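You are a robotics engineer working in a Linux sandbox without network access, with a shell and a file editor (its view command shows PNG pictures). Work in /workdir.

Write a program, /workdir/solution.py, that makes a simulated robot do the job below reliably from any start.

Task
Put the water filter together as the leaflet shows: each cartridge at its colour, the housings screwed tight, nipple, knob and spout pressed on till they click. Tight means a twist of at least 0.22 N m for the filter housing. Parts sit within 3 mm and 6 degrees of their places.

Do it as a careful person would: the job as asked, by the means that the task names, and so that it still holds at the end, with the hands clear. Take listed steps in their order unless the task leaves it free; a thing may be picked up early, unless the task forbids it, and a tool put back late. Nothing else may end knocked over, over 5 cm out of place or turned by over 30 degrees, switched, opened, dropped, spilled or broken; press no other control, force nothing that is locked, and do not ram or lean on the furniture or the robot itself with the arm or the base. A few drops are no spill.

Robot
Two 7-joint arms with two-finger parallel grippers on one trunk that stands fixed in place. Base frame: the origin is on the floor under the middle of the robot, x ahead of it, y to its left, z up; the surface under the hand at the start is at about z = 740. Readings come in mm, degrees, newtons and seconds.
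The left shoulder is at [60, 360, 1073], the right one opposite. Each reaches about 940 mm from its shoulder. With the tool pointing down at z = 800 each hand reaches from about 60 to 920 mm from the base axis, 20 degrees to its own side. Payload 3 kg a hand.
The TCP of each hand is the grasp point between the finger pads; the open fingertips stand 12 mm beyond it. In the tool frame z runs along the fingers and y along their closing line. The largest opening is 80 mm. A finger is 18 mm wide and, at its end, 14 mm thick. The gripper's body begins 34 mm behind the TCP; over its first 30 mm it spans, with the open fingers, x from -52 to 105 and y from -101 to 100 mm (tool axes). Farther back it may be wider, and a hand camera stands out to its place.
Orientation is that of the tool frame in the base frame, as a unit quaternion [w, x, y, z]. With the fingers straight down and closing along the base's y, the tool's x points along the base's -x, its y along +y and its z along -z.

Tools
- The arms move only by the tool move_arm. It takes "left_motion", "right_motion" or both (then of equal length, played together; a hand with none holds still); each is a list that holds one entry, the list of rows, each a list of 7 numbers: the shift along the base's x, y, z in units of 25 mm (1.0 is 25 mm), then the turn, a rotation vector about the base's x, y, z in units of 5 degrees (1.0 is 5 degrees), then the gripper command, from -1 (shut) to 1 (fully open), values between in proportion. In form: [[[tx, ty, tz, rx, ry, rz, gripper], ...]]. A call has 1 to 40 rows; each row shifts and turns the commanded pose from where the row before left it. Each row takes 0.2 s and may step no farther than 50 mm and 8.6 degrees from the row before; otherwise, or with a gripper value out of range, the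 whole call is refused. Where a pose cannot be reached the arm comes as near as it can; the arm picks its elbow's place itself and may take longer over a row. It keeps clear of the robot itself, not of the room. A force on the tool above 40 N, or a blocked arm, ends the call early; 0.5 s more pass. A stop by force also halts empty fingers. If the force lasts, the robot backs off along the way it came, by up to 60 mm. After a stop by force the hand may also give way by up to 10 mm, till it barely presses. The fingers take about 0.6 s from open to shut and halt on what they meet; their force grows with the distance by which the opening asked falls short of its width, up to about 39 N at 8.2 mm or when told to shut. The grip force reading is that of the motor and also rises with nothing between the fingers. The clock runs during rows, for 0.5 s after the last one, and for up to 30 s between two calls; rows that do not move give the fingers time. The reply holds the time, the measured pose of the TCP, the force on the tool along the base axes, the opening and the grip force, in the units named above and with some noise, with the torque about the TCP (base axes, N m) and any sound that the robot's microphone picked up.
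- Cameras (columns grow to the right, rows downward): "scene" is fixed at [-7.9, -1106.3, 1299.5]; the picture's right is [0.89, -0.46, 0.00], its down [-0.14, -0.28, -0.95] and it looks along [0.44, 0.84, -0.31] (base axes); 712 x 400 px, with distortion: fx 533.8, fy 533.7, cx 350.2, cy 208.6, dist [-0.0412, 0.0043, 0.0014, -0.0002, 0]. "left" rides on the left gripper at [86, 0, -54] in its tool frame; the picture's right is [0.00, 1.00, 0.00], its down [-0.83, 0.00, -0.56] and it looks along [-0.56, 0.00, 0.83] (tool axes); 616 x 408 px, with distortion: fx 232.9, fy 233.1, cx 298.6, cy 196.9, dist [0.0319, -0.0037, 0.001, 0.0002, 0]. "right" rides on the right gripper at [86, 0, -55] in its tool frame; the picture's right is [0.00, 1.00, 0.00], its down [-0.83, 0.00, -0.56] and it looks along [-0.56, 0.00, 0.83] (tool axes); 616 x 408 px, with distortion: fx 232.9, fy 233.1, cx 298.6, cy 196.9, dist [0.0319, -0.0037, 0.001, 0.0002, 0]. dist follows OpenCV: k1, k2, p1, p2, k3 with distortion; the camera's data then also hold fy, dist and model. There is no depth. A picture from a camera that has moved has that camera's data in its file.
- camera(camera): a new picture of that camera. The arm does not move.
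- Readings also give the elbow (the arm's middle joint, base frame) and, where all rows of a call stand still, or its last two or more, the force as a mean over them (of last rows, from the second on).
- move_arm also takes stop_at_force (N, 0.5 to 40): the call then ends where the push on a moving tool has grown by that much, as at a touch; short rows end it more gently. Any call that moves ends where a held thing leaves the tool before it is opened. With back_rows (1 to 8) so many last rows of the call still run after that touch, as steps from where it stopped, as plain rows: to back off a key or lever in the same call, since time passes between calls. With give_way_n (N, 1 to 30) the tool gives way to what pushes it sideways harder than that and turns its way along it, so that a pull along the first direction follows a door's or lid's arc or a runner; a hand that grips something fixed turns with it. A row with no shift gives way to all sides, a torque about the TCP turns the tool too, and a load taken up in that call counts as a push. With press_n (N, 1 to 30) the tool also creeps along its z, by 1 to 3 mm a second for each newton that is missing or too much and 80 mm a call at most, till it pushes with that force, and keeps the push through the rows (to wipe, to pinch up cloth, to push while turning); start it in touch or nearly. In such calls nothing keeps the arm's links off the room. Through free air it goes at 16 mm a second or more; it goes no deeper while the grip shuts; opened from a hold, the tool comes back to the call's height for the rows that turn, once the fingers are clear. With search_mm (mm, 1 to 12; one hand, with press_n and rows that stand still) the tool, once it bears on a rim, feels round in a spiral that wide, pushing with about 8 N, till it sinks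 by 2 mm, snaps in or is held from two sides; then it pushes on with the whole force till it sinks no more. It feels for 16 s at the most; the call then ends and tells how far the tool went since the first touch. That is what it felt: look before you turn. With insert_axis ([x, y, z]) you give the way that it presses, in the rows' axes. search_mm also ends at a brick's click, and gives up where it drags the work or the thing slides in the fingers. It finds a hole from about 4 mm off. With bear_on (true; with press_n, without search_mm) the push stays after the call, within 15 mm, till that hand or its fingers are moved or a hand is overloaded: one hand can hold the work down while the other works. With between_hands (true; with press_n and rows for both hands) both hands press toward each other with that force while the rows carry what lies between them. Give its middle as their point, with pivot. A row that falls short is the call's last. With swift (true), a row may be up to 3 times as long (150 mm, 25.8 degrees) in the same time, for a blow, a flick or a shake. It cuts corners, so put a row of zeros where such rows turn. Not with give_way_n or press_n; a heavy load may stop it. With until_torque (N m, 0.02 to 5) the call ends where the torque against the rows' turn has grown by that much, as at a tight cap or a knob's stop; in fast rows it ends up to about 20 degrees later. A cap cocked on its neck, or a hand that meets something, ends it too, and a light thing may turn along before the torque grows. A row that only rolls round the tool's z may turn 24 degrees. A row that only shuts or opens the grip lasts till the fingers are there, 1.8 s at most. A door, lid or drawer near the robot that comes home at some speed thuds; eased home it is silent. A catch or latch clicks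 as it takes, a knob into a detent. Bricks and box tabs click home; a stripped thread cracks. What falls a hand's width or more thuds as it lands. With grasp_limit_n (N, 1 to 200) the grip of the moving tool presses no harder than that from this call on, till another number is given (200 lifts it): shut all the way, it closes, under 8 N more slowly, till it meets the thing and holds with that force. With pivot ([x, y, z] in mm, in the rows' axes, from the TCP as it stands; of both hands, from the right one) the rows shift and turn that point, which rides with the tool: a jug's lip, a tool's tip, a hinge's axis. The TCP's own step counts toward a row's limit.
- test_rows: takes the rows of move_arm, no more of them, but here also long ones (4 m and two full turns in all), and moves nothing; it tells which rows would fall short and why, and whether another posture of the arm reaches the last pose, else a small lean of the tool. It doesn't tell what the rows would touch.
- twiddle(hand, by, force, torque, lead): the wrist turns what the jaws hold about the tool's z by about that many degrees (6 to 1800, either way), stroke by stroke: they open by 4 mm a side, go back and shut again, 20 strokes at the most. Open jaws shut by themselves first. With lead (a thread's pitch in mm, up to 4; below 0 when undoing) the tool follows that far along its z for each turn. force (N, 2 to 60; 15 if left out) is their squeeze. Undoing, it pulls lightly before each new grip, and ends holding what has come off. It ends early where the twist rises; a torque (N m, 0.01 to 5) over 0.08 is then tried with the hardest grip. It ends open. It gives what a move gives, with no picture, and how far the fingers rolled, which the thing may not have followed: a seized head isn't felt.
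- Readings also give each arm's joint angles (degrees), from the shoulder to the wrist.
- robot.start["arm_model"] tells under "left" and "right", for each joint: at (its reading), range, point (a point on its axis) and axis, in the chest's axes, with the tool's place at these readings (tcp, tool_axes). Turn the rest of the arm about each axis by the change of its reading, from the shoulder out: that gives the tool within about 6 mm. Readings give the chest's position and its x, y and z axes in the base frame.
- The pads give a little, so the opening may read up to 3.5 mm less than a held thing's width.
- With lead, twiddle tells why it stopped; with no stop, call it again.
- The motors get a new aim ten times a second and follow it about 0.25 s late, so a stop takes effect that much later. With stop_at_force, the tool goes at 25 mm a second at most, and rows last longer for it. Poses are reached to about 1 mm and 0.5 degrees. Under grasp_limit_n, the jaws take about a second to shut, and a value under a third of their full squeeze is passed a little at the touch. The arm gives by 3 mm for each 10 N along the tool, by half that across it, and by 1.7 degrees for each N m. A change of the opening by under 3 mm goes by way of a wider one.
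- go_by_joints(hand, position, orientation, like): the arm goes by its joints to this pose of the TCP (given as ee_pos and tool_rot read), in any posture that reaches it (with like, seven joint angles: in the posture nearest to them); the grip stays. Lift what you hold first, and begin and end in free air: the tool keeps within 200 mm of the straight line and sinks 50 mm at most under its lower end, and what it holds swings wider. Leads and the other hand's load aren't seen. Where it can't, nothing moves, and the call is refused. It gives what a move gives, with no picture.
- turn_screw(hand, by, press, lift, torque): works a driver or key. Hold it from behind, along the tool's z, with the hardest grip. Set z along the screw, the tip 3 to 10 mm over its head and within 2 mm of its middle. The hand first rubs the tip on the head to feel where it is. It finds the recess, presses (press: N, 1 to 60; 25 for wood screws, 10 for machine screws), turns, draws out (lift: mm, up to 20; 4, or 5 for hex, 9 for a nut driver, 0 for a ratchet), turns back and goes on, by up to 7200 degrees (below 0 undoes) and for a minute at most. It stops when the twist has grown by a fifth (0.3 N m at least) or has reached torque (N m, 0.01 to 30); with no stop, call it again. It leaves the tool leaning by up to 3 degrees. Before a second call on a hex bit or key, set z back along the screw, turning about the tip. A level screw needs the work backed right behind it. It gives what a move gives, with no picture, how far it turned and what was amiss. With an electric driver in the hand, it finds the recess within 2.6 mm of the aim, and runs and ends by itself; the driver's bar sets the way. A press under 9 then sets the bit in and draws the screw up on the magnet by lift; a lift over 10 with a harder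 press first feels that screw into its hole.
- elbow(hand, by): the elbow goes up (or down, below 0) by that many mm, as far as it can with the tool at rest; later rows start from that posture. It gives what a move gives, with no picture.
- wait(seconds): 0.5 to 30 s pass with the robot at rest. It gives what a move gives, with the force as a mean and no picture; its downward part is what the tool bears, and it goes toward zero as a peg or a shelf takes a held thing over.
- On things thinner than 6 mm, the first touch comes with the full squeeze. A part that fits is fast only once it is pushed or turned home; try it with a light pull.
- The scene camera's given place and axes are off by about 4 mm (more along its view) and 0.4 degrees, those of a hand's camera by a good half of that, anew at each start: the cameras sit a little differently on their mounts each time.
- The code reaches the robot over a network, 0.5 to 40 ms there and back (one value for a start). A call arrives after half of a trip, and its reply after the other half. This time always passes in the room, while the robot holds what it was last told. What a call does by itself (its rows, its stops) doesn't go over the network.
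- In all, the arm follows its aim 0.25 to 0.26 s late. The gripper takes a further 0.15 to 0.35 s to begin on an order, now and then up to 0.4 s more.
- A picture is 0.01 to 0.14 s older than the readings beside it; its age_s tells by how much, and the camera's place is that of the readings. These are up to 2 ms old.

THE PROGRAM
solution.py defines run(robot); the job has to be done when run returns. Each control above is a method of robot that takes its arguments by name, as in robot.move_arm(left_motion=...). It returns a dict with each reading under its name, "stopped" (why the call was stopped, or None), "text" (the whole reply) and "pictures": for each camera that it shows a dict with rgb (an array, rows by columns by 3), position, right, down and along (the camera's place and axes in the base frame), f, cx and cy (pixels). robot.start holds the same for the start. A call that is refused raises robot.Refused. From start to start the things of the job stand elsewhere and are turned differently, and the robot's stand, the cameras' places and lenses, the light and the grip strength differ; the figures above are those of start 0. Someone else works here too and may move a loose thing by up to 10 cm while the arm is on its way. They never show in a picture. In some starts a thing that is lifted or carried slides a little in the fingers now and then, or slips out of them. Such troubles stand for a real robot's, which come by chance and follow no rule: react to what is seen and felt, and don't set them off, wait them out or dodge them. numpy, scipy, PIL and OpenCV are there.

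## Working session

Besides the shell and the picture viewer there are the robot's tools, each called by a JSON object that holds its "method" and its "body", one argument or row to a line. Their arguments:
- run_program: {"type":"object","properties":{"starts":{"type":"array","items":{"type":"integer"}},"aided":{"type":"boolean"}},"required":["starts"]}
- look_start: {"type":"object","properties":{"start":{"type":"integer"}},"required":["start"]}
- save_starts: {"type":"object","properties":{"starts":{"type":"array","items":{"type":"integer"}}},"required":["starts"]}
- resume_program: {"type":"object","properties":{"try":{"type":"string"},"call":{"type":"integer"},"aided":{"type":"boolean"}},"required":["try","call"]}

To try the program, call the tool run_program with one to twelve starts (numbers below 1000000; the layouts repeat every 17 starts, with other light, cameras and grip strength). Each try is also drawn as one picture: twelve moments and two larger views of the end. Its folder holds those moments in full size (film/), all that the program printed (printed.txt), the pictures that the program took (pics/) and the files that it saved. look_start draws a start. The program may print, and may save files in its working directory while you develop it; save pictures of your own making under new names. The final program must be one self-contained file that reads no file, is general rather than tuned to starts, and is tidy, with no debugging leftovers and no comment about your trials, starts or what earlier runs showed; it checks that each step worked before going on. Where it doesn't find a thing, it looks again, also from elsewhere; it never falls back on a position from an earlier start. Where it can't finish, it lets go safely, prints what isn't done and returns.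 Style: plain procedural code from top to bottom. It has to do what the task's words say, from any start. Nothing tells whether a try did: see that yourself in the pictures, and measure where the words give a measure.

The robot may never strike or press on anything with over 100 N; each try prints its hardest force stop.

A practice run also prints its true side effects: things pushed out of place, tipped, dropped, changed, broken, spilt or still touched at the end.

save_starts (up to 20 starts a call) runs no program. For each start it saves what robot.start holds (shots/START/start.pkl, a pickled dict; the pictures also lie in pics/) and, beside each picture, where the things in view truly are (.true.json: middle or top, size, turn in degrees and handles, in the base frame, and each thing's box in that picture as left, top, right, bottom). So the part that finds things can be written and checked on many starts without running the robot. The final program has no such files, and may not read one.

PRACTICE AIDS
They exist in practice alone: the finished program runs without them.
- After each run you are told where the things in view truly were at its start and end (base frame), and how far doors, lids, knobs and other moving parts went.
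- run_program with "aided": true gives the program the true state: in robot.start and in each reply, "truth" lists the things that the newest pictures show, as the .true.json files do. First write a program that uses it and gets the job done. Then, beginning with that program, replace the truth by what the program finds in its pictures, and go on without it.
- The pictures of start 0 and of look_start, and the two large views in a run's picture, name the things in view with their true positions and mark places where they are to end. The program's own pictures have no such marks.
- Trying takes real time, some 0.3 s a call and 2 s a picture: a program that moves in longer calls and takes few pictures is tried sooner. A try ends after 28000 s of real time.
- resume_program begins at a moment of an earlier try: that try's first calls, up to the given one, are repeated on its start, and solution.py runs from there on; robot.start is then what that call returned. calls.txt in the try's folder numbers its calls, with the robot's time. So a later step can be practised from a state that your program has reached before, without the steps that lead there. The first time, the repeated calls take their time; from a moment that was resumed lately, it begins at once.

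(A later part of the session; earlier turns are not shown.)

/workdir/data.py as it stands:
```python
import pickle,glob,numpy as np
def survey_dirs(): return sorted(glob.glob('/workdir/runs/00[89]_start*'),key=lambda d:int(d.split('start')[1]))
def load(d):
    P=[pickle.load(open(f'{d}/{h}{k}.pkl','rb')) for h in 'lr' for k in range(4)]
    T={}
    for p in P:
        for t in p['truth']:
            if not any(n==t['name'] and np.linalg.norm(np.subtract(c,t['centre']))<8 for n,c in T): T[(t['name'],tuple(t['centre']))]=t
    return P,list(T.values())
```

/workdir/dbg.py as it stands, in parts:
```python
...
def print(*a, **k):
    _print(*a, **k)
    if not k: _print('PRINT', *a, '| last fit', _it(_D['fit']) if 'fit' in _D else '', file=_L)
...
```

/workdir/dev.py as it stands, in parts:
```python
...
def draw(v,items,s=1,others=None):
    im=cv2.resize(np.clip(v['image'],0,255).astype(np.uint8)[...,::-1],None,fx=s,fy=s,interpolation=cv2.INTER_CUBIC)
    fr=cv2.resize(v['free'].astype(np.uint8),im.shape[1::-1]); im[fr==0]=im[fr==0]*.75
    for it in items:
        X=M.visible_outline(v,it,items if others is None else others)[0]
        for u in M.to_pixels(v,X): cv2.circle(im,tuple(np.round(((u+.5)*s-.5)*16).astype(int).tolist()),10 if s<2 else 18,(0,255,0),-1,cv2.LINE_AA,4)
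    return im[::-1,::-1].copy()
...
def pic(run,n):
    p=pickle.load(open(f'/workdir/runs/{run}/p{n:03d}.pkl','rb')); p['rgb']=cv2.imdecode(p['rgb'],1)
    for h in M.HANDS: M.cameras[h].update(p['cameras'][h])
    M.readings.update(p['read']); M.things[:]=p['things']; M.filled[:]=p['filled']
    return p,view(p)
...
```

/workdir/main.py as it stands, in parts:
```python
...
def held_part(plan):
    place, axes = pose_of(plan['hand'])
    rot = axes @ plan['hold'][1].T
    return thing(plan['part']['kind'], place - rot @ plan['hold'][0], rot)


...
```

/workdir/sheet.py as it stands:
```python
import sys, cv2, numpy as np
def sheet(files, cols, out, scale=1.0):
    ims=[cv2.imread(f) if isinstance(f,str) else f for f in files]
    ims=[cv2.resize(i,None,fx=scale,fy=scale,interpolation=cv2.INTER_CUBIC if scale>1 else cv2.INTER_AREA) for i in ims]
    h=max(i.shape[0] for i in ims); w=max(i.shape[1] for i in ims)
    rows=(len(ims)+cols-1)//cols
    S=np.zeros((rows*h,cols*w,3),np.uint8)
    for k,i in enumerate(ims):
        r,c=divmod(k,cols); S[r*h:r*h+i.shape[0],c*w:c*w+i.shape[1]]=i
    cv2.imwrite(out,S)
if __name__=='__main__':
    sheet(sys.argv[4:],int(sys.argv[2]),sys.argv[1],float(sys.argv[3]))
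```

{"method": "run_program", "body": {
  "starts": [1,2,3,4,7,9,12,14],
  "aided": true
}}

```text
start 1: the program ran to its end; ended at 1010 s after 395 calls; force stops 0; side effects: none; picture: runs/015_start1/film.png
truly, at the start (base frame, mm): filter base middle [661.0, 45.0, 771.0], turned 0.0 degrees; sealing ring middle [621.0, 497.0, 758.0], turned -100.0 degrees; sediment cartridge middle [677.0, 325.0, 800.0], turned 0.0 degrees; sealing ring middle [606.0, 411.0, 758.0], turned -100.0 degrees; carbon cartridge middle [804.0, 593.0, 757.0], turned -15.0 degrees; sealing ring middle [591.0, 324.0, 758.0], turned -100.0 degrees; ceramic cartridge middle [722.0, 432.0, 800.0], turned -103.0 degrees; filter housing middle [863.0, -57.0, 767.0], turned 154.0 degrees; filter housing middle [717.0, -205.0, 811.0], turned 57.0 degrees; filter housing middle [754.0, -318.0, 811.0], turned -117.0 degrees; hose nipple middle [627.0, -112.0, 770.0], turned 80.0 degrees; flow knob middle [535.0, -122.0, 754.0], turned 85.0 degrees; swivel spout middle [619.0, -300.0, 838.0], turned -99.0 degrees; parts board middle [689.0, 396.0, 753.0], turned -100.0 degrees; parts board middle [696.0, -231.0, 757.0], turned -99.0 degrees
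truly, at the end (base frame, mm): filter base middle [661.0, 46.0, 771.0], turned -1.0 degrees; sealing ring middle [573.0, 73.0, 774.0], turned -101.0 degrees; sediment cartridge middle [574.0, 72.0, 838.0], turned 1.0 degrees; sealing ring middle [747.0, 70.0, 774.0], turned -105.0 degrees; carbon cartridge middle [661.0, 72.0, 838.0], turned -62.0 degrees; sealing ring middle [661.0, 73.0, 774.0], turned -98.0 degrees; ceramic cartridge middle [747.0, 71.0, 838.0], turned -103.0 degrees; filter housing middle [748.0, 71.0, 840.0], turned 57.0 degrees; filter housing middle [574.0, 73.0, 840.0], turned 58.0 degrees; filter housing middle [661.0, 72.0, 840.0], turned -129.0 degrees; hose nipple middle [555.0, 3.0, 794.0], turned 59.0 degrees; flow knob middle [705.0, 2.0, 783.0], turned 164.0 degrees; swivel spout middle [619.0, -300.0, 838.0], turned -99.0 degrees
Looking again: the hand touched something on its way to the spout
Looking again: the hand touched something on its way to the spout
Looking again: the hand touched something on its way to the spout
Looking again: the hand touched something on its way to the spout
Looking again: the hand touched something on its way to the spout
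Looking again: the hand touched something on its way to the spout
Not done: spout

start 2: the program ran to its end; ended at 844 s after 336 calls; force stops 0; side effects: none; picture: runs/015_start2/film.png
truly, at the start (base frame, mm): filter base middle [697.0, 88.0, 771.0], turned 141.0 degrees; sealing ring middle [610.0, 503.0, 758.0], turned -88.0 degrees; sediment cartridge middle [726.0, 225.0, 757.0], turned 150.0 degrees; sealing ring middle [612.0, 415.0, 758.0], turned -88.0 degrees; carbon cartridge middle [726.0, 611.0, 757.0], turned -173.0 degrees; sealing ring middle [615.0, 327.0, 758.0], turned -88.0 degrees; ceramic cartridge middle [706.0, 459.0, 800.0], turned -16.0 degrees; filter housing middle [824.0, -131.0, 811.0], turned 97.0 degrees; filter housing middle [766.0, -211.0, 811.0], turned 165.0 degrees; filter housing middle [773.0, -300.0, 811.0], turned -172.0 degrees; hose nipple middle [598.0, -132.0, 770.0], turned -132.0 degrees; flow knob middle [536.0, -164.0, 751.0], turned 154.0 degrees; swivel spout middle [643.0, -295.0, 838.0], turned -90.0 degrees; parts board middle [708.0, -215.0, 757.0], turned -90.0 degrees; parts board middle [697.0, 418.0, 753.0], turned -88.0 degrees
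truly, at the end (base frame, mm): filter base middle [697.0, 88.0, 771.0], turned 142.0 degrees; sealing ring middle [613.0, 121.0, 774.0], turned -91.0 degrees; sediment cartridge middle [749.0, 14.0, 838.0], turned -160.0 degrees; sealing ring middle [750.0, 14.0, 774.0], turned -59.0 degrees; carbon cartridge middle [681.0, 68.0, 838.0], turned -142.0 degrees; sealing ring middle [682.0, 67.0, 774.0], turned -84.0 degrees; ceramic cartridge middle [613.0, 121.0, 838.0], turned -14.0 degrees; filter housing middle [749.0, 14.0, 840.0], turned -16.0 degrees; filter housing middle [613.0, 121.0, 840.0], turned 158.0 degrees; filter housing middle [681.0, 68.0, 840.0], turned 174.0 degrees; hose nipple middle [807.0, 58.0, 794.0], turned -151.0 degrees; flow knob middle [689.0, 150.0, 783.0], turned -165.0 degrees; swivel spout middle [657.0, 211.0, 863.0], turned 141.0 degrees
The water filter is put together.

start 3: the program ran to its end; ended at 729 s after 264 calls; force stops 0; side effects: none; picture: runs/015_start3/film.png
truly, at the start (base frame, mm): filter base middle [509.0, 114.0, 771.0], turned 170.0 degrees; sealing ring middle [465.0, 467.0, 758.0], turned -88.0 degrees; sediment cartridge middle [596.0, 296.0, 800.0], turned -88.0 degrees; sealing ring middle [468.0, 380.0, 758.0], turned -88.0 degrees; carbon cartridge middle [620.0, 482.0, 800.0], turned -134.0 degrees; sealing ring middle [471.0, 292.0, 758.0], turned -88.0 degrees; ceramic cartridge middle [554.0, 354.0, 800.0], turned 97.0 degrees; filter housing middle [624.0, -164.0, 811.0], turned -16.0 degrees; filter housing middle [620.0, -282.0, 811.0], turned 46.0 degrees; filter housing middle [759.0, -475.0, 767.0], turned -135.0 degrees; hose nipple middle [472.0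, -178.0, 770.0], turned 60.0 degrees; flow knob middle [520.0, -296.0, 759.0], turned -54.0 degrees; swivel spout middle [492.0, -369.0, 838.0], turned -91.0 degrees; parts board middle [553.0, 383.0, 753.0], turned -88.0 degrees; parts board middle [558.0, -289.0, 757.0], turned -91.0 degrees; leaflet middle [868.0, 100.0, 873.0], turned -86.0 degrees
truly, at the end (base frame, mm): filter base middle [508.0, 114.0, 771.0], turned 169.0 degrees; sealing ring middle [503.0, 89.0, 774.0], turned -58.0 degrees; sediment cartridge middle [589.0, 73.0, 838.0], turned -114.0 degrees; sealing ring middle [418.0, 105.0, 774.0], turned -91.0 degrees; carbon cartridge middle [504.0, 89.0, 838.0], turned -133.0 degrees; sealing ring middle [589.0, 73.0, 774.0], turned -90.0 degrees; ceramic cartridge middle [418.0, 105.0, 838.0], turned 99.0 degrees; filter housing middle [589.0, 72.0, 840.0], turned -23.0 degrees; filter housing middle [418.0, 105.0, 840.0], turned 38.0 degrees; filter housing middle [504.0, 88.0, 840.0], turned -118.0 degrees; hose nipple middle [620.0, 138.0, 794.0], turned 48.0 degrees; flow knob middle [472.0, 166.0, 783.0], turned -67.0 degrees; swivel spout middle [416.0, 205.0, 863.0], turned 168.0 degrees
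The water filter is put together.

start 4: the program ran to its end; ended at 1106 s after 408 calls; force stops 0; side effects: none; picture: runs/015_start4/film.png
truly, at the start (base frame, mm): filter base middle [649.0, 162.0, 771.0], turned -85.0 degrees; sealing ring middle [523.0, 553.0, 758.0], turned -90.0 degrees; sediment cartridge middle [629.0, 396.0, 800.0], turned -124.0 degrees; sealing ring middle [523.0, 465.0, 758.0], turned -90.0 degrees; carbon cartridge middle [701.0, 621.0, 792.0], turned -146.0 degrees; sealing ring middle [523.0, 377.0, 758.0], turned -90.0 degrees; ceramic cartridge middle [692.0, 549.0, 800.0], turned -140.0 degrees; filter housing middle [724.0, -113.0, 811.0], turned -114.0 degrees; filter housing middle [834.0, -216.0, 768.0], turned 98.0 degrees; filter housing middle [688.0, -422.0, 767.0], turned 169.0 degrees; hose nipple middle [660.0, -32.0, 762.0], turned 28.0 degrees; flow knob middle [595.0, -173.0, 759.0], turned 174.0 degrees; swivel spout middle [537.0, -279.0, 838.0], turned -91.0 degrees; parts board middle [604.0, -201.0, 757.0], turned -91.0 degrees; parts board middle [608.0, 465.0, 753.0], turned -90.0 degrees
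truly, at the end (base frame, mm): filter base middle [649.0, 162.0, 771.0], turned -85.0 degrees; sealing ring middle [683.0, 77.0, 774.0], turned -91.0 degrees; sediment cartridge middle [667.0, 251.0, 838.0], turned -124.0 degrees; sealing ring middle [674.0, 165.0, 774.0], turned -94.0 degrees; carbon cartridge middle [675.0, 164.0, 838.0], turned -148.0 degrees; sealing ring middle [667.0, 251.0, 774.0], turned -77.0 degrees; ceramic cartridge middle [682.0, 78.0, 838.0], turned -136.0 degrees; filter housing middle [682.0, 78.0, 840.0], turned -122.0 degrees; filter housing middle [668.0, 251.0, 840.0], turned 53.0 degrees; filter housing middle [675.0, 164.0, 840.0], turned 176.0 degrees; hose nipple middle [596.0, 263.0, 794.0], turned -92.0 degrees; flow knob middle [609.0, 113.0, 783.0], turned -123.0 degrees; swivel spout middle [571.0, -6.0, 753.0], turned -49.0 degrees; parts board middle [604.0, -201.0, 757.0], turned -91.0 degrees; leaflet middle [917.0, 139.0, 873.0], turned -86.0 degrees
Looking again: a move was stopped: stopped in row 13 (left hand): the held thing left the tool; the commanded pose is now the measured one
Looking again: a move was stopped: stopped in row 15 (right hand): the held thing left the tool; the commanded pose is now the measured one
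Looking again: the housing is no longer where it was
Looking again: the housing is no longer where it was
Looking again: the housing lies askew in the fingers
Looking again: a move was stopped: stopped in row 11 (right hand): the held thing left the tool; the commanded pose is now the measured one
Traceback (most recent call last):
  File "solution.py", line 1555, in run
    try: _run(_Robot(robot))
         ~~~~^^^^^^^^^^^^^^^
  File "solution.py", line 1454, in run
    survey(robot, setbacks)
    ~~~~~~^^^^^^^^^^^^^^^^^
  File "solution.py", line 1518, in new
    if before: before(*a, **k)
               ~~~~~~^^^^^^^^^
  File "solution.py", line 1552, in _limit
    if _count[0] > _MAXSURVEY: raise SystemError('too many surveys')
                               ^^^^^^^^^^^^^^^^^^^^^^^^^^^^^^^^^^^^^
SystemError: too many surveys

start 7: the program ran to its end; ended at 898 s after 373 calls; force stops 0; side effects: none; picture: runs/015_start7/film.png
truly, at the start (base frame, mm): filter base middle [571.0, 80.0, 771.0], turned -1.0 degrees; sealing ring middle [510.0, 457.0, 758.0], turned -89.0 degrees; sediment cartridge middle [617.0, 318.0, 800.0], turned -86.0 degrees; sealing ring middle [512.0, 369.0, 758.0], turned -89.0 degrees; carbon cartridge middle [524.0, 579.0, 792.0], turned -116.0 degrees; sealing ring middle [514.0, 281.0, 758.0], turned -89.0 degrees; ceramic cartridge middle [609.0, 380.0, 800.0], turned -6.0 degrees; filter housing middle [691.0, -120.0, 767.0], turned -3.0 degrees; filter housing middle [664.0, -281.0, 811.0], turned 81.0 degrees; filter housing middle [712.0, -551.0, 767.0], turned -2.0 degrees; hose nipple middle [526.0, -234.0, 770.0], turned -173.0 degrees; flow knob middle [603.0, -278.0, 759.0], turned 46.0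 degrees; swivel spout middle [524.0, -381.0, 838.0], turned -97.0 degrees; parts board middle [599.0, -310.0, 757.0], turned -97.0 degrees; parts board middle [597.0, 371.0, 753.0], turned -89.0 degrees
truly, at the end (base frame, mm): filter base middle [571.0, 81.0, 771.0], turned -2.0 degrees; sealing ring middle [572.0, 108.0, 774.0], turned -78.0 degrees; sediment cartridge middle [484.0, 109.0, 838.0], turned -73.0 degrees; sealing ring middle [485.0, 110.0, 774.0], turned -92.0 degrees; carbon cartridge middle [572.0, 107.0, 838.0], turned -117.0 degrees; sealing ring middle [659.0, 104.0, 774.0], turned -90.0 degrees; ceramic cartridge middle [658.0, 104.0, 838.0], turned -10.0 degrees; filter housing middle [659.0, 104.0, 840.0], turned 2.0 degrees; filter housing middle [572.0, 107.0, 840.0], turned 75.0 degrees; filter housing middle [485.0, 109.0, 840.0], turned 26.0 degrees; hose nipple middle [465.0, 40.0, 794.0], turned -165.0 degrees; flow knob middle [615.0, 35.0, 783.0], turned -60.0 degrees; swivel spout middle [524.0, -381.0, 838.0], turned -97.0 degrees
Looking again: the hand touched something on its way to the spout
Looking again: the hand touched something on its way to the spout
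Looking again: the hand touched something on its way to the spout
Looking again: the hand touched something on its way to the spout
Looking again: the hand touched something on its way to the spout
Looking again: the hand touched something on its way to the spout
Not done: spout

start 9: the program ran to its end; ended at 768 s after 290 calls; force stops 0; side effects: none; picture: runs/015_start9/film.png
truly, at the start (base frame, mm): filter base middle [478.0, -63.0, 771.0], turned 100.0 degrees; sealing ring middle [444.0, 360.0, 758.0], turned -93.0 degrees; sediment cartridge middle [554.0, 214.0, 800.0], turned 11.0 degrees; sealing ring middle [440.0, 272.0, 758.0], turned -93.0 degrees; carbon cartridge middle [648.0, 467.0, 757.0], turned 2.0 degrees; sealing ring middle [435.0, 184.0, 758.0], turned -93.0 degrees; ceramic cartridge middle [532.0, 278.0, 800.0], turned -147.0 degrees; filter housing middle [660.0, -279.0, 811.0], turned -90.0 degrees; filter housing middle [668.0, -365.0, 811.0], turned 130.0 degrees; filter housing middle [657.0, -529.0, 803.0], turned 11.0 degrees; hose nipple middle [468.0, -275.0, 770.0], turned 149.0 degrees; flow knob middle [443.0, -385.0, 759.0], turned 41.0 degrees; swivel spout middle [493.0, -445.0, 838.0], turned -90.0 degrees; parts board middle [558.0, -365.0, 757.0], turned -90.0 degrees; parts board middle [525.0, 268.0, 753.0], turned -93.0 degrees; leaflet middle [840.0, -38.0, 873.0], turned -92.0 degrees
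truly, at the end (base frame, mm): filter base middle [477.0, -64.0, 771.0], turned 99.0 degrees; sealing ring middle [466.0, -154.0, 774.0], turned -90.0 degrees; sediment cartridge middle [465.0, -154.0, 838.0], turned 3.0 degrees; sealing ring middle [451.0, -69.0, 774.0], turned -66.0 degrees; carbon cartridge middle [451.0, -68.0, 838.0], turned 0.0 degrees; sealing ring middle [437.0, 18.0, 774.0], turned -94.0 degrees; ceramic cartridge middle [437.0, 17.0, 838.0], turned -144.0 degrees; filter housing middle [451.0, -68.0, 840.0], turned -97.0 degrees; filter housing middle [465.0, -154.0, 840.0], turned 118.0 degrees; filter housing middle [437.0, 17.0, 840.0], turned -8.0 degrees; hose nipple middle [537.0, -161.0, 794.0], turned 156.0 degrees; flow knob middle [513.0, -13.0, 783.0], turned -89.0 degrees; swivel spout middle [531.0, 54.0, 863.0], turned 99.0 degrees
Looking again: a move was stopped: stopped in row 7 (right hand): the held thing left the tool; the commanded pose is now the measured one
The water filter is put together.

start 12: the program ran to its end; ended at 944 s after 375 calls; force stops 0; side effects: none; picture: runs/015_start12/film.png
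truly, at the start (base frame, mm): filter base middle [575.0, 68.0, 771.0], turned -4.0 degrees; sealing ring middle [524.0, 449.0, 758.0], turned -90.0 degrees; sediment cartridge middle [645.0, 176.0, 773.0], turned 22.0 degrees; sealing ring middle [525.0, 361.0, 758.0], turned -90.0 degrees; carbon cartridge middle [698.0, 433.0, 800.0], turned -87.0 degrees; sealing ring middle [526.0, 273.0, 758.0], turned -90.0 degrees; ceramic cartridge middle [603.0, 298.0, 800.0], turned -74.0 degrees; filter housing middle [728.0, -201.0, 811.0], turned 173.0 degrees; filter housing middle [678.0, -285.0, 811.0], turned -101.0 degrees; filter housing middle [662.0, -372.0, 811.0], turned -101.0 degrees; hose nipple middle [538.0, -74.0, 762.0], turned -59.0 degrees; flow knob middle [448.0, -178.0, 755.0], turned 134.0 degrees; swivel spout middle [516.0, -336.0, 838.0], turned -101.0 degrees; parts board middle [594.0, -270.0, 757.0], turned -101.0 degrees; parts board middle [610.0, 361.0, 753.0], turned -90.0 degrees; leaflet middle [902.0, 15.0, 873.0], turned -95.0 degrees
truly, at the end (base frame, mm): filter base middle [574.0, 69.0, 771.0], turned -4.0 degrees; sealing ring middle [662.0, 89.0, 774.0], turned -94.0 degrees; sediment cartridge middle [490.0, 100.0, 838.0], turned -119.0 degrees; sealing ring middle [575.0, 95.0, 774.0], turned -23.0 degrees; carbon cartridge middle [576.0, 95.0, 838.0], turned -89.0 degrees; sealing ring middle [489.0, 100.0, 774.0], turned -92.0 degrees; ceramic cartridge middle [662.0, 89.0, 838.0], turned -73.0 degrees; filter housing middle [576.0, 95.0, 840.0], turned 165.0 degrees; filter housing middle [489.0, 101.0, 840.0], turned -107.0 degrees; filter housing middle [663.0, 88.0, 840.0], turned -103.0 degrees; hose nipple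 middle [466.0, 32.0, 794.0], turned -91.0 degrees; flow knob middle [616.0, 22.0, 784.0], turned 49.0 degrees; swivel spout middle [515.0, -336.0, 838.0], turned -101.0 degrees
Looking again: the hand touched something on its way to the spout
Looking again: the hand touched something on its way to the spout
Looking again: the hand touched something on its way to the spout
Looking again: the hand touched something on its way to the spout
Looking again: the hand touched something on its way to the spout
Looking again: the hand touched something on its way to the spout
Not done: spout

start 14: the program ran to its end; ended at 845 s after 332 calls; force stops 0; side effects: none; picture: runs/015_start14/film.png
truly, at the start (base frame, mm): filter base middle [573.0, 111.0, 771.0], turned -109.0 degrees; sealing ring middle [535.0, 526.0, 758.0], turned -83.0 degrees; sediment cartridge middle [730.0, 253.0, 757.0], turned -168.0 degrees; sealing ring middle [547.0, 439.0, 758.0], turned -83.0 degrees; carbon cartridge middle [598.0, 542.0, 800.0], turned 6.0 degrees; sealing ring middle [558.0, 352.0, 758.0], turned -83.0 degrees; ceramic cartridge middle [695.0, 441.0, 800.0], turned 24.0 degrees; filter housing middle [747.0, -24.0, 803.0], turned 117.0 degrees; filter housing middle [743.0, -203.0, 811.0], turned 22.0 degrees; filter housing middle [739.0, -321.0, 811.0], turned -15.0 degrees; hose nipple middle [524.0, -110.0, 770.0], turned -43.0 degrees; flow knob middle [634.0, -261.0, 759.0], turned 19.0 degrees; swivel spout middle [559.0, -302.0, 838.0], turned -99.0 degrees; parts board middle [637.0, -234.0, 757.0], turned -99.0 degrees; parts board middle [631.0, 450.0, 753.0], turned -83.0 degrees
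truly, at the end (base frame, mm): filter base middle [574.0, 111.0, 771.0], turned -110.0 degrees; sealing ring middle [627.0, 185.0, 774.0], turned -65.0 degrees; sediment cartridge middle [628.0, 184.0, 838.0], turned 101.0 degrees; sealing ring middle [597.0, 102.0, 774.0], turned -84.0 degrees; carbon cartridge middle [599.0, 103.0, 838.0], turned 14.0 degrees; sealing ring middle [569.0, 20.0, 774.0], turned -85.0 degrees; ceramic cartridge middle [570.0, 20.0, 838.0], turned 24.0 degrees; filter housing middle [569.0, 20.0, 840.0], turned 105.0 degrees; filter housing middle [598.0, 102.0, 840.0], turned 14.0 degrees; filter housing middle [627.0, 184.0, 840.0], turned -21.0 degrees; hose nipple middle [567.0, 225.0, 794.0], turned -153.0 degrees; flow knob middle [517.0, 83.0, 783.0], turned 56.0 degrees; swivel spout middle [470.0, 33.0, 863.0], turned -109.0 degrees
Looking again: the sediment cartridge is no longer where it was
The water filter is put together.
```

```bash
cd /workdir; sort -k4 -n /tmp/load.txt | tail -1; grep -v '^    #' runs/015_start4/log.txt | grep -v '^ base\|^SURVEY' | grep -B4 -A2 'PRINT' | cut -c1-215; echo; grep -B4 PRINT runs/015_start14/log.txt | head -5| cut -c1-215; grep -h elbow runs/015*/log.txt | cut -c1-200 | head -8; grep -c elbow runs/015*/log.txt | tr '\n' ' '; grep -h press= runs/015*/log.txt | cut -c1-250
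```

```text
17:32:58 Mem: 3984 2342 1549 13 313 1642 4.39 1.78 0.84 7/165 3487
 onseat ceramic [682.2 76.8 785.9] t0.2 m0.80 s0.8 sure0.60 err[0.2 -0.0 0.1] truetilt0 yaw-136.0 off [0.1 0.1 -0.1]
CARRY #100 real242 carbon cartridge left c0.0 h86 [702 621 826] lean0 yaw-37 -> [675 163 872] lean0 yaw-42 ('carbon cartridge', 0.0, 25.0, 46.0)
  #102 pic 24 left
 close carbon  [701.6 620.6 739.9] t0.0 m0.82 s0.8 sure0.61 err[0.6 -0.4 0.2] truetilt0 yaw-146.0 moved [0.0 -0.6 -0.0]
PRINT Looking again: a move was stopped: stopped in row 13 (left hand): the held thing left the tool; the commanded pose is now the measured one | last fit carbon  [702.2 620.0 739.5] t0.5 m0.82 s0.8 sure0.65 err[0.
  #113 pic 25 left
  #114 pic 26 right
--
 onseat housing [683.2 77.2 777.2] t0.4 m0.73 s0.8 sure0.54 err[1.1 -0.2 0.2] truetilt0 yaw-122.0 off [-0.0 -0.1 -0.1]
CARRY #169 real528 housing right c15.2 h117 [677 -474 768] lean15 yaw78 -> [530 -105 865] lean75 yaw80 
  #171 pic 40 right
 close housing [701.7 -359.6 768.2] t90.0 m0.81 s0.9 sure0.61 err[0.6 0.8 1.2] truetilt90 yaw169.0 moved [0.0 0.5 0.0]
PRINT Looking again: a move was stopped: stopped in row 15 (right hand): the held thing left the tool; the commanded pose is now the measured one | last fit knob [595.3 -173.2 748.1] t0.0 m0.99 s0.3 sure0.92 err[0.3
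  #182 pic 41 left
  #183 pic 42 right
--
  #202 pic 50 right
 inhand shift[-7.3 0.0 5.1] turn[-0.0 7.1 -0.2] m0.90 err[-1.5 -11.9 -9.9] truetilt1 yaw179.0
CARRY #207 real639 housing left c1.2 h117 [515 -105 865] lean0 yaw-77 -> [676 164 894] lean0 yaw-77 ('housing', 0.0, 25.0, 37.0)
  #210 pic 51 left
PRINT Looking again: the housing is no longer where it was | last fit housing [520.3 -99.4 748.0] t0.0 m0.15 s0.8 sure0.00 err[2.3 -13.4 -0.0] truetilt0 yaw178.0
  #214 pic 52 left
  #215 pic 53 right
--
  #259 pic 65 right
 inhand shift[0.3 -0.0 0.2] turn[0.0 -1.3 -0.1] m0.84 err[-1.0 0.9 2.4] truetilt90 yaw90.0
CARRY #264 real856 housing right c16.1 h117 [719 -240 776] lean15 yaw180 -> [530 195 857] lean75 yaw180 
  #266 pic 66 right
PRINT Looking again: the housing is no longer where it was | last fit housing [602.8 -245.4 776.2] t90.0 m0.06 s1.0 sure0.00 err[-1.3 18.1 0.2] truetilt91 yaw91.0
  #270 pic 67 left
  #271 pic 68 right
--
CARRY #280 real916 housing right c16.2 h117 [721 -260 776] lean15 yaw181 -> [530 270 857] lean75 yaw180 
  #284 pic 75 right
 close housing [602.3 -260.5 776.2] t90.0 m0.62 s0.9 sure0.45 err[-1.7 0.2 0.2] truetilt91 yaw91.0 moved [-1.4 0.8 0.1]
  #291 pic 76 right
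PRINT Looking again: the housing lies askew in the fingers | last fit housing [553.6 269.4 771.6] t13.8 m0.00 s0.0 sure0.00 err[-4.4 -0.7 -13.2] truetilt1 yaw68.0
  #301 pic 77 left
  #302 pic 78 right
--
 onseat knob [609.1 113.5 772.1] t0.2 m0.95 s1.0 sure0.71 err[0.1 0.5 0.1] truetilt0 yaw-123.0 off [-0.0 -0.1 -0.0]
CARRY #396 real1203 spout right c1.4 h151 [564 -280 900] lean1 yaw179 -> [614 51 923] lean0 yaw185 ('spout', 108.0, -45.0, 32.0)
  #400 pic 98 right
 close spout [567.6 -280.4 748.8] t1.3 m0.76 s0.8 sure0.57 err[0.6 0.5 0.7] truetilt1 yaw-91.0 moved [0.4 0.8 -0.0]
PRINT Looking again: a move was stopped: stopped in row 11 (right hand): the held thing left the tool; the commanded pose is now the measured one | last fit spout [567.5 -278.9 748.9] t1.4 m0.81 s0.8 sure0.67 err[0.
Traceback (most recent call last):
  File "solution.py", line 1555, in run

    #128 t276 l 5  p[631.8 -136.8 889.8] F[1 0 -1] o51.0 j[54 51 -3 78 -69 66 -57] e1209 
CARRY #128 real388 sediment cartridge left c0.0 h86 [635 -135 834] lean0 yaw-77 -> [626 184 872] lean0 yaw-79 ('sediment cartridge', -87.0, 25.0, 46.0)
    #129 t283 l 22  p[635.3 -135.9 894.3] F[0 0 -0] o79.9 j[30 51 17 68 -15 62 -29] e1208 
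  #130 pic 28 left
PRINT Looking again: the sediment cartridge is no longer where it was | last fit sedimen [635.7 -134.7 748.0] t0.0 m0.03 s1.0 sure0.00 err[20.7 11.3 0.2] truetilt180 yaw102.0
    #213 t583 r elbow by=300 p[397.7 -638.4 1122.2] F[0 0 1] o70.1 j[-28 -22 -10 133 -4 68 -36] e1397 right hand out of reach, approached as far as the arm can: row 1
    #331 t891 l elbow by=300 p[400.2 639.4 1123.2] F[0 -1 0] o79.5 j[-19 -22 -19 133 -7 68 -33] e1393 left hand out of reach, approached as far as the arm can: row 1
    #371 t965 r elbow by=300 p[645.9 -303.4 958.2] F[-1 0 -0] o79.9 j[-27 20 38 113 -31 58 -53] e1347 right hand out of reach, approached as far as the arm can: row 1
    #147 t364 l elbow by=300 p[398.7 640.2 1120.4] F[1 -0 1] o50.4 j[-24 -21 -14 133 -5 68 -35] e1397 left hand out of reach, approached as far as the arm can: row 1
    #375 t944 r elbow by=300 p[398.2 -639.4 1120.8] F[-0 -1 0] o27.3 j[-71 -24 28 133 12 69 -49] e1391 right hand out of reach, approached as far as the arm can: row 1
    #130 t293 l elbow by=300 p[634.1 -42.9 866.1] F[0 1 0] o35.1 j[56 43 -11 101 -95 59 -36] e1248 left hand out of reach, approached as far as the arm can: row 1
    #322 t821 r elbow by=300 p[400.5 -639.7 1118.0] F[1 0 0] o27.7 j[-13 -22 -23 133 -10 68 -32] e1396 right hand out of reach, approached as far as the arm can: row 1
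    #169 t480 r elbow by=300 p[398.7 -638.8 1119.5] F[-0 -0 0] o70.1 j[-18 -22 -20 133 -7 68 -33] e1396 right hand out of reach, approached as far as the arm can: row 1
runs/015_start1/log.txt:3 runs/015_start12/log.txt:2 runs/015_start14/log.txt:0 runs/015_start2/log.txt:2 runs/015_start3/log.txt:1 runs/015_start4/log.txt:2 runs/015_start7/log.txt:4 runs/015_start9/log.txt:3     #28 t78 l 4 press=8 searc=4 p[662.1 86.6 784.9] F[-3 4 14] o54.4 j[20 43 4 100 -6 36 -66] e1247 the left tool went since the first touch: [-1.8, -0.6, -1.6]
    #268 t753 r 4 press=8 searc=4 p[615.8 20.2 788.8] F[1 0 2] o27.1 j[12 45 21 103 29 28 -97] e1242 the right tool went since the first touch: [-0.1, -2.9, -12.0] | stopped in row 4 (right hand): it sank and bears again, or is held from two sides
    #44 t98 l 4 press=8 searc=4 p[571.4 106.5 784.3] F[0 -1 1] o55.0 j[39 33 -12 121 14 27 -33] e1295 the left tool went since the first touch: [-1.5, 2.8, -7.0] | stopped in row 4 (left hand): it sank and bears again, or is held from two sides
    #264 t702 r 4 press=8 searc=4 p[614.7 34.8 786.8] F[-1 1 -0] o27.5 j[16 46 19 100 -1 31 -70] e1237 the right tool went since the first touch: [-0.3, -0.5, -0.8] | heard: snap | stopped in row 4 (right hand): it sank and bears again, or is held fr
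```

View /workdir/runs/015_start4/film.png

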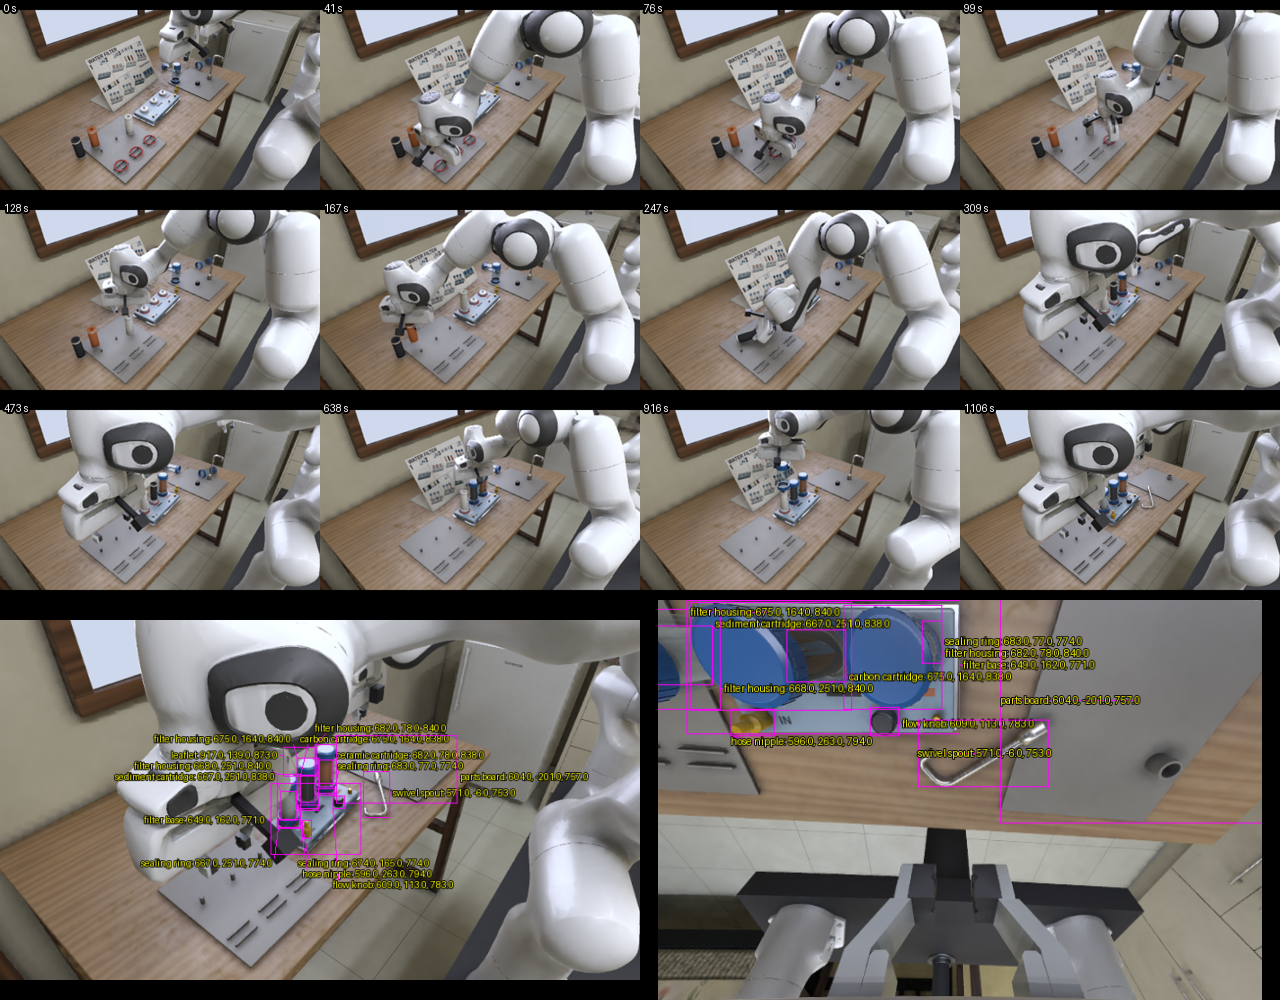

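```bash
cd /workdir; export OMP_NUM_THREADS=1; sh(){ sed -n "/^ *#$2 /,/^ *#$3 /p" runs/$1/log.txt | grep -v ' [rl] 1  p' | sed 's/ e[0-9]* / /; s/stopped in //' | cut -c1-170; echo; }; sh 015_start4 108 111; sh 015_start4 176 180; sh 015_start4 199 207; sh 015_start4 288 298; sh 015_start14 117 128; sh 015_start4 404 409; grep -h inhand runs/015*/log.txt | awk -F'[][ ]' '{if ($4*$4+$6*$6>6 || $10*$10>9) print}' ; python3 - <<'E'
from dev import *
print([np.round(pickle.load(open(f'shots/{s}/start.pkl','rb'))['pictures']['scene']['position'],-1).astype(int).tolist() for s in range(17)])
ims=[]
for r,n in (('015_start4',50),('015_start4',76),('015_start14',27)):
    p,v=pic(r,n); ims.append(draw(v,[M.held_part(p['plan'])]))
sheet(ims,3,'v/x.png')
E
```

```text
    #108 t201 l 20  p[686.5 353.6 1000.9] F[0 -3 0] o0.0 j[3 17 -2 106 1 56 -40] heard: thud | row 13 (left hand): the held thing left the tool
PRINT Looking again: a move was stopped: row 13 (left hand): the held thing left the tool; the commanded pose is now the measured one | last fit carbon  [702.2 620.0 739.
    #109 t202 l 1 grasp=200 p[686.7 357.6 1000.3] F[-0 0 0] o16.2 j[3 17 -3 106 1 56 -40] 
    #110 t205 l 11 stop_=15 p[686.1 357.7 1049.8] F[-1 -0 -0] o16.2 j[3 14 -3 103 0 62 -40] 
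    #111 t208 l 15  p[399.9 639.4 1120.0] F[-0 -1 0] o16.2 j[-17 -22 -20 133 -8 68 -33] 

    #176 t417 r 9 stop_=10 p[677.2 -474.6 800.9] F[0 -0 -1] o53.1 j[-29 38 17 109 7 35 -100] 
    #177 t420 r 20  p[569.3 -201.1 962.7] F[-0 2 1] o0.0 j[13 25 20 105 -42 92 -31] heard: thud | row 15 (right hand): the held thing left the tool
PRINT Looking again: a move was stopped: row 15 (right hand): the held thing left the tool; the commanded pose is now the measured one | last fit knob [595.3 -173.2 748.1
    #178 t422 r 1 grasp=200 p[570.3 -205.5 961.9] F[-0 -0 0] o16.2 j[13 25 20 105 -42 92 -31] 
    #179 t424 r 11 stop_=15 p[569.8 -205.2 1011.1] F[0 -1 -1] o16.2 j[13 21 20 104 -41 96 -34] 
    #180 t429 r 21  p[401.3 -639.7 1119.9] F[-1 0 0] o16.2 j[-17 -22 -20 133 -8 68 -33] 

    #199 t483 r 1 grasp=200 p[586.0 -365.6 770.0] F[0 -1 0] o53.4 j[-22 32 18 126 20 31 -96] 
    #200 t485 r 9 stop_=10 p[585.5 -365.6 802.0] F[0 -1 -1] o53.4 j[-23 28 18 127 21 35 -95] 
    #201 t490 r 22  p[515.6 -105.4 904.7] F[-0 0 -1] o53.4 j[27 49 23 84 -49 122 -21] 
  #202 pic 50 right
 inhand shift[-7.3 0.0 5.1] turn[-0.0 7.1 -0.2] m0.90 err[-1.5 -11.9 -9.9] truetilt1 yaw179.0
    #203 t492 r 2  p[516.2 -102.8 907.5] F[0 0 -2] o53.4 j[23 46 27 88 -47 116 -19] 
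    #204 t494 r 9 stop_=4 p[516.4 -102.3 881.2] F[-0 0 -1] o53.4 j[24 49 26 87 -47 115 -18] 
    #205 t498 r 17 stop_=3 p[516.0 -102.2 866.1] F[-0 -0 -1] o53.4 j[24 50 26 87 -47 114 -17] 
    #206 t499 r 1 grasp=200 p[516.0 -102.1 866.2] F[0 0 1] o70.3 j[24 50 26 87 -47 114 -17] 
    #207 t501 r 5  p[515.9 -102.5 921.7] F[-1 -1 -1] o70.3 j[23 44 26 88 -46 117 -20] 

    #288 t792 r 1 grasp=200 p[719.8 -258.9 776.2] F[-0 0 1] o53.7 j[-8 54 21 81 -18 63 -163] 
    #289 t795 r 9 stop_=10 p[719.3 -259.1 808.7] F[0 -1 -0] o52.9 j[-8 51 22 83 -17 65 -164] 
    #290 t799 r 19  p[529.7 269.3 897.2] F[-0 0 -1] o52.9 j[68 50 -7 83 -93 57 -48] 
  #291 pic 76 right
PRINT Looking again: the housing lies askew in the fingers | last fit housing [553.6 269.4 771.6] t13.8 m0.00 s0.0 sure0.00 err[-4.4 -0.7 -13.2] truetilt1 yaw68.0
    #292 t803 r 13 stop_=3.5 p[529.3 270.3 902.8] F[-0 -1 -1] o52.9 j[68 50 -7 83 -93 57 -49] 
    #293 t807 r 18  p[718.8 -258.7 815.4] F[0 -1 -2] o52.9 j[-9 50 23 83 -17 66 -163] 
    #294 t808 r 2  p[719.2 -259.5 809.5] F[0 -0 -1] o52.9 j[-9 51 23 82 -17 65 -164] 
    #295 t810 r 9 stop_=4 p[719.7 -259.5 789.2] F[0 -0 -0] o52.9 j[-9 53 22 82 -17 64 -164] row 9 (right hand): touch
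    #296 t811 r 1 grasp=200 p[719.7 -259.5 789.2] F[0 -1 0] o69.9 j[-9 53 22 82 -17 64 -164] 
    #297 t813 r 5  p[719.6 -259.5 844.5] F[-0 -0 0] o69.9 j[-10 48 24 83 -16 68 -164] 
    #298 t816 r 11 stop_=15 p[719.7 -259.6 893.8] F[0 -0 -0] o69.9 j[-11 44 25 82 -15 73 -164] 

    #117 t254 l 2  p[723.9 286.4 757.9] F[-0 0 -0] o50.4 j[-9 48 14 100 8 30 -85] 
    #118 t256 l 1 grasp=200 p[723.7 286.2 757.7] F[0 -0 0] o35.4 j[-9 48 14 100 9 30 -85] 
    #119 t258 l 9 stop_=10 p[722.9 286.9 790.6] F[1 -0 -0] o35.4 j[-9 43 15 102 9 32 -84] 
    #120 t264 l 28  p[635.4 -135.3 873.3] F[0 0 -1] o34.8 j[59 58 -8 74 -76 73 -51] 
  #121 pic 27 left
 inhand shift[-3.8 0.0 4.2] turn[-0.0 13.6 0.2] m0.86 err[9.7 6.0 -3.4] truetilt179 yaw102.0
    #122 t266 l 3  p[633.0 -136.5 872.0] F[-0 1 -0] o35.3 j[54 53 -3 77 -70 65 -56] 
    #125 t270 l 9 stop_=4 p[631.7 -136.7 847.0] F[1 1 -0] o35.3 j[54 56 -3 76 -70 65 -54] 
    #126 t273 l 17 stop_=3 p[631.9 -137.1 835.5] F[1 -0 0] o35.2 j[54 57 -3 75 -70 65 -54] row 16 (left hand): touch
    #127 t274 l 1 grasp=200 p[631.8 -137.1 835.4] F[-0 -0 -0] o51.0 j[54 57 -3 75 -70 65 -54] 
    #128 t276 l 5  p[631.8 -136.8 889.8] F[1 0 -1] o51.0 j[54 51 -3 78 -69 66 -57] 

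    #404 t1097 r 1 grasp=200 p[564.2 -279.8 900.3] F[1 -0 -1] o10.9 j[56 13 -46 136 16 35 -181] 
    #405 t1099 r 9 stop_=10 p[564.4 -279.3 932.5] F[1 -0 -1] o10.9 j[57 8 -48 135 9 39 -176] 
    #406 t1102 r 13  p[610.5 34.3 958.6] F[-0 0 -1] o0.0 j[62 33 -32 94 19 59 -160] row 11 (right hand): the held thing left the tool
PRINT Looking again: a move was stopped: row 11 (right hand): the held thing left the tool; the commanded pose is now the measured one | last fit spout [567.5 -278.9 748.
    #407 t1103 r 1 grasp=200 p[611.7 32.4 959.3] F[0 -0 -0] o15.9 j[62 33 -32 94 19 59 -160] 
    #408 t1106 r 11 stop_=15 p[611.3 32.5 1008.8] F[-0 -0 -0] o15.9 j[62 29 -32 92 16 64 -158] 
Traceback (most recent call last):
  File "solution.py", line 1555, in run
    try: _run(_Robot(robot))
         ~~~~^^^^^^^^^^^^^^^
  File "solution.py", line 1454, in run
    survey(robot, setbacks)
    ~~~~~~^^^^^^^^^^^^^^^^^
  File "solution.py", line 1518, in new
    if before: before(*a, **k)
               ~~~~~~^^^^^^^^^
  File "solution.py", line 1552, in _limit
    if _count[0] > _MAXSURVEY: raise SystemError('too many surveys')
                               ^^^^^^^^^^^^^^^^^^^^^^^^^^^^^^^^^^^^^
SystemError: too many surveys


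 inhand shift[-3.5 0.2 2.0] turn[0.1 -2.1 0.6] m0.82 err[-0.0 -0.3 -4.8] truetilt16 yaw-126.0
 inhand shift[0.1 0.0 0.2] turn[0.1 13.9 -0.3] m0.59 err[-0.2 -0.8 -0.9] truetilt5 yaw51.0
 inhand shift[-3.8 0.0 4.2] turn[-0.0 13.6 0.2] m0.86 err[9.7 6.0 -3.4] truetilt179 yaw102.0
 inhand shift[-7.3 0.0 5.1] turn[-0.0 7.1 -0.2] m0.90 err[-1.5 -11.9 -9.9] truetilt1 yaw179.0
 inhand shift[-3.7 -0.0 1.3] turn[0.0 0.5 0.2] m0.70 err[1.3 0.4 -3.8] truetilt1 yaw30.0
 inhand shift[-0.1 -0.1 -0.4] turn[0.3 -4.7 0.3] m0.56 err[1.2 1.3 -1.0] truetilt3 yaw-66.0
 inhand shift[-0.4 0.0 -0.5] turn[0.0 3.1 0.1] m0.78 err[-0.1 -0.6 -1.4] truetilt3 yaw2.0
[[-10, -1110, 1300], [110, 960, 1070], [170, 880, 1420], [-50, 1180, 1430], [100, 840, 1460], [180, 720, 1470], [-10, 740, 1420], [-20, 870, 1310], [210, 870, 1280], [70, 920, 1120], [190, 1250, 2030], [260, -910, 1600], [190, -660, 1430], [110, 1360, 2050], [40, 750, 1390], [160, -990, 2200], [-260, 1210, 1900]]
```

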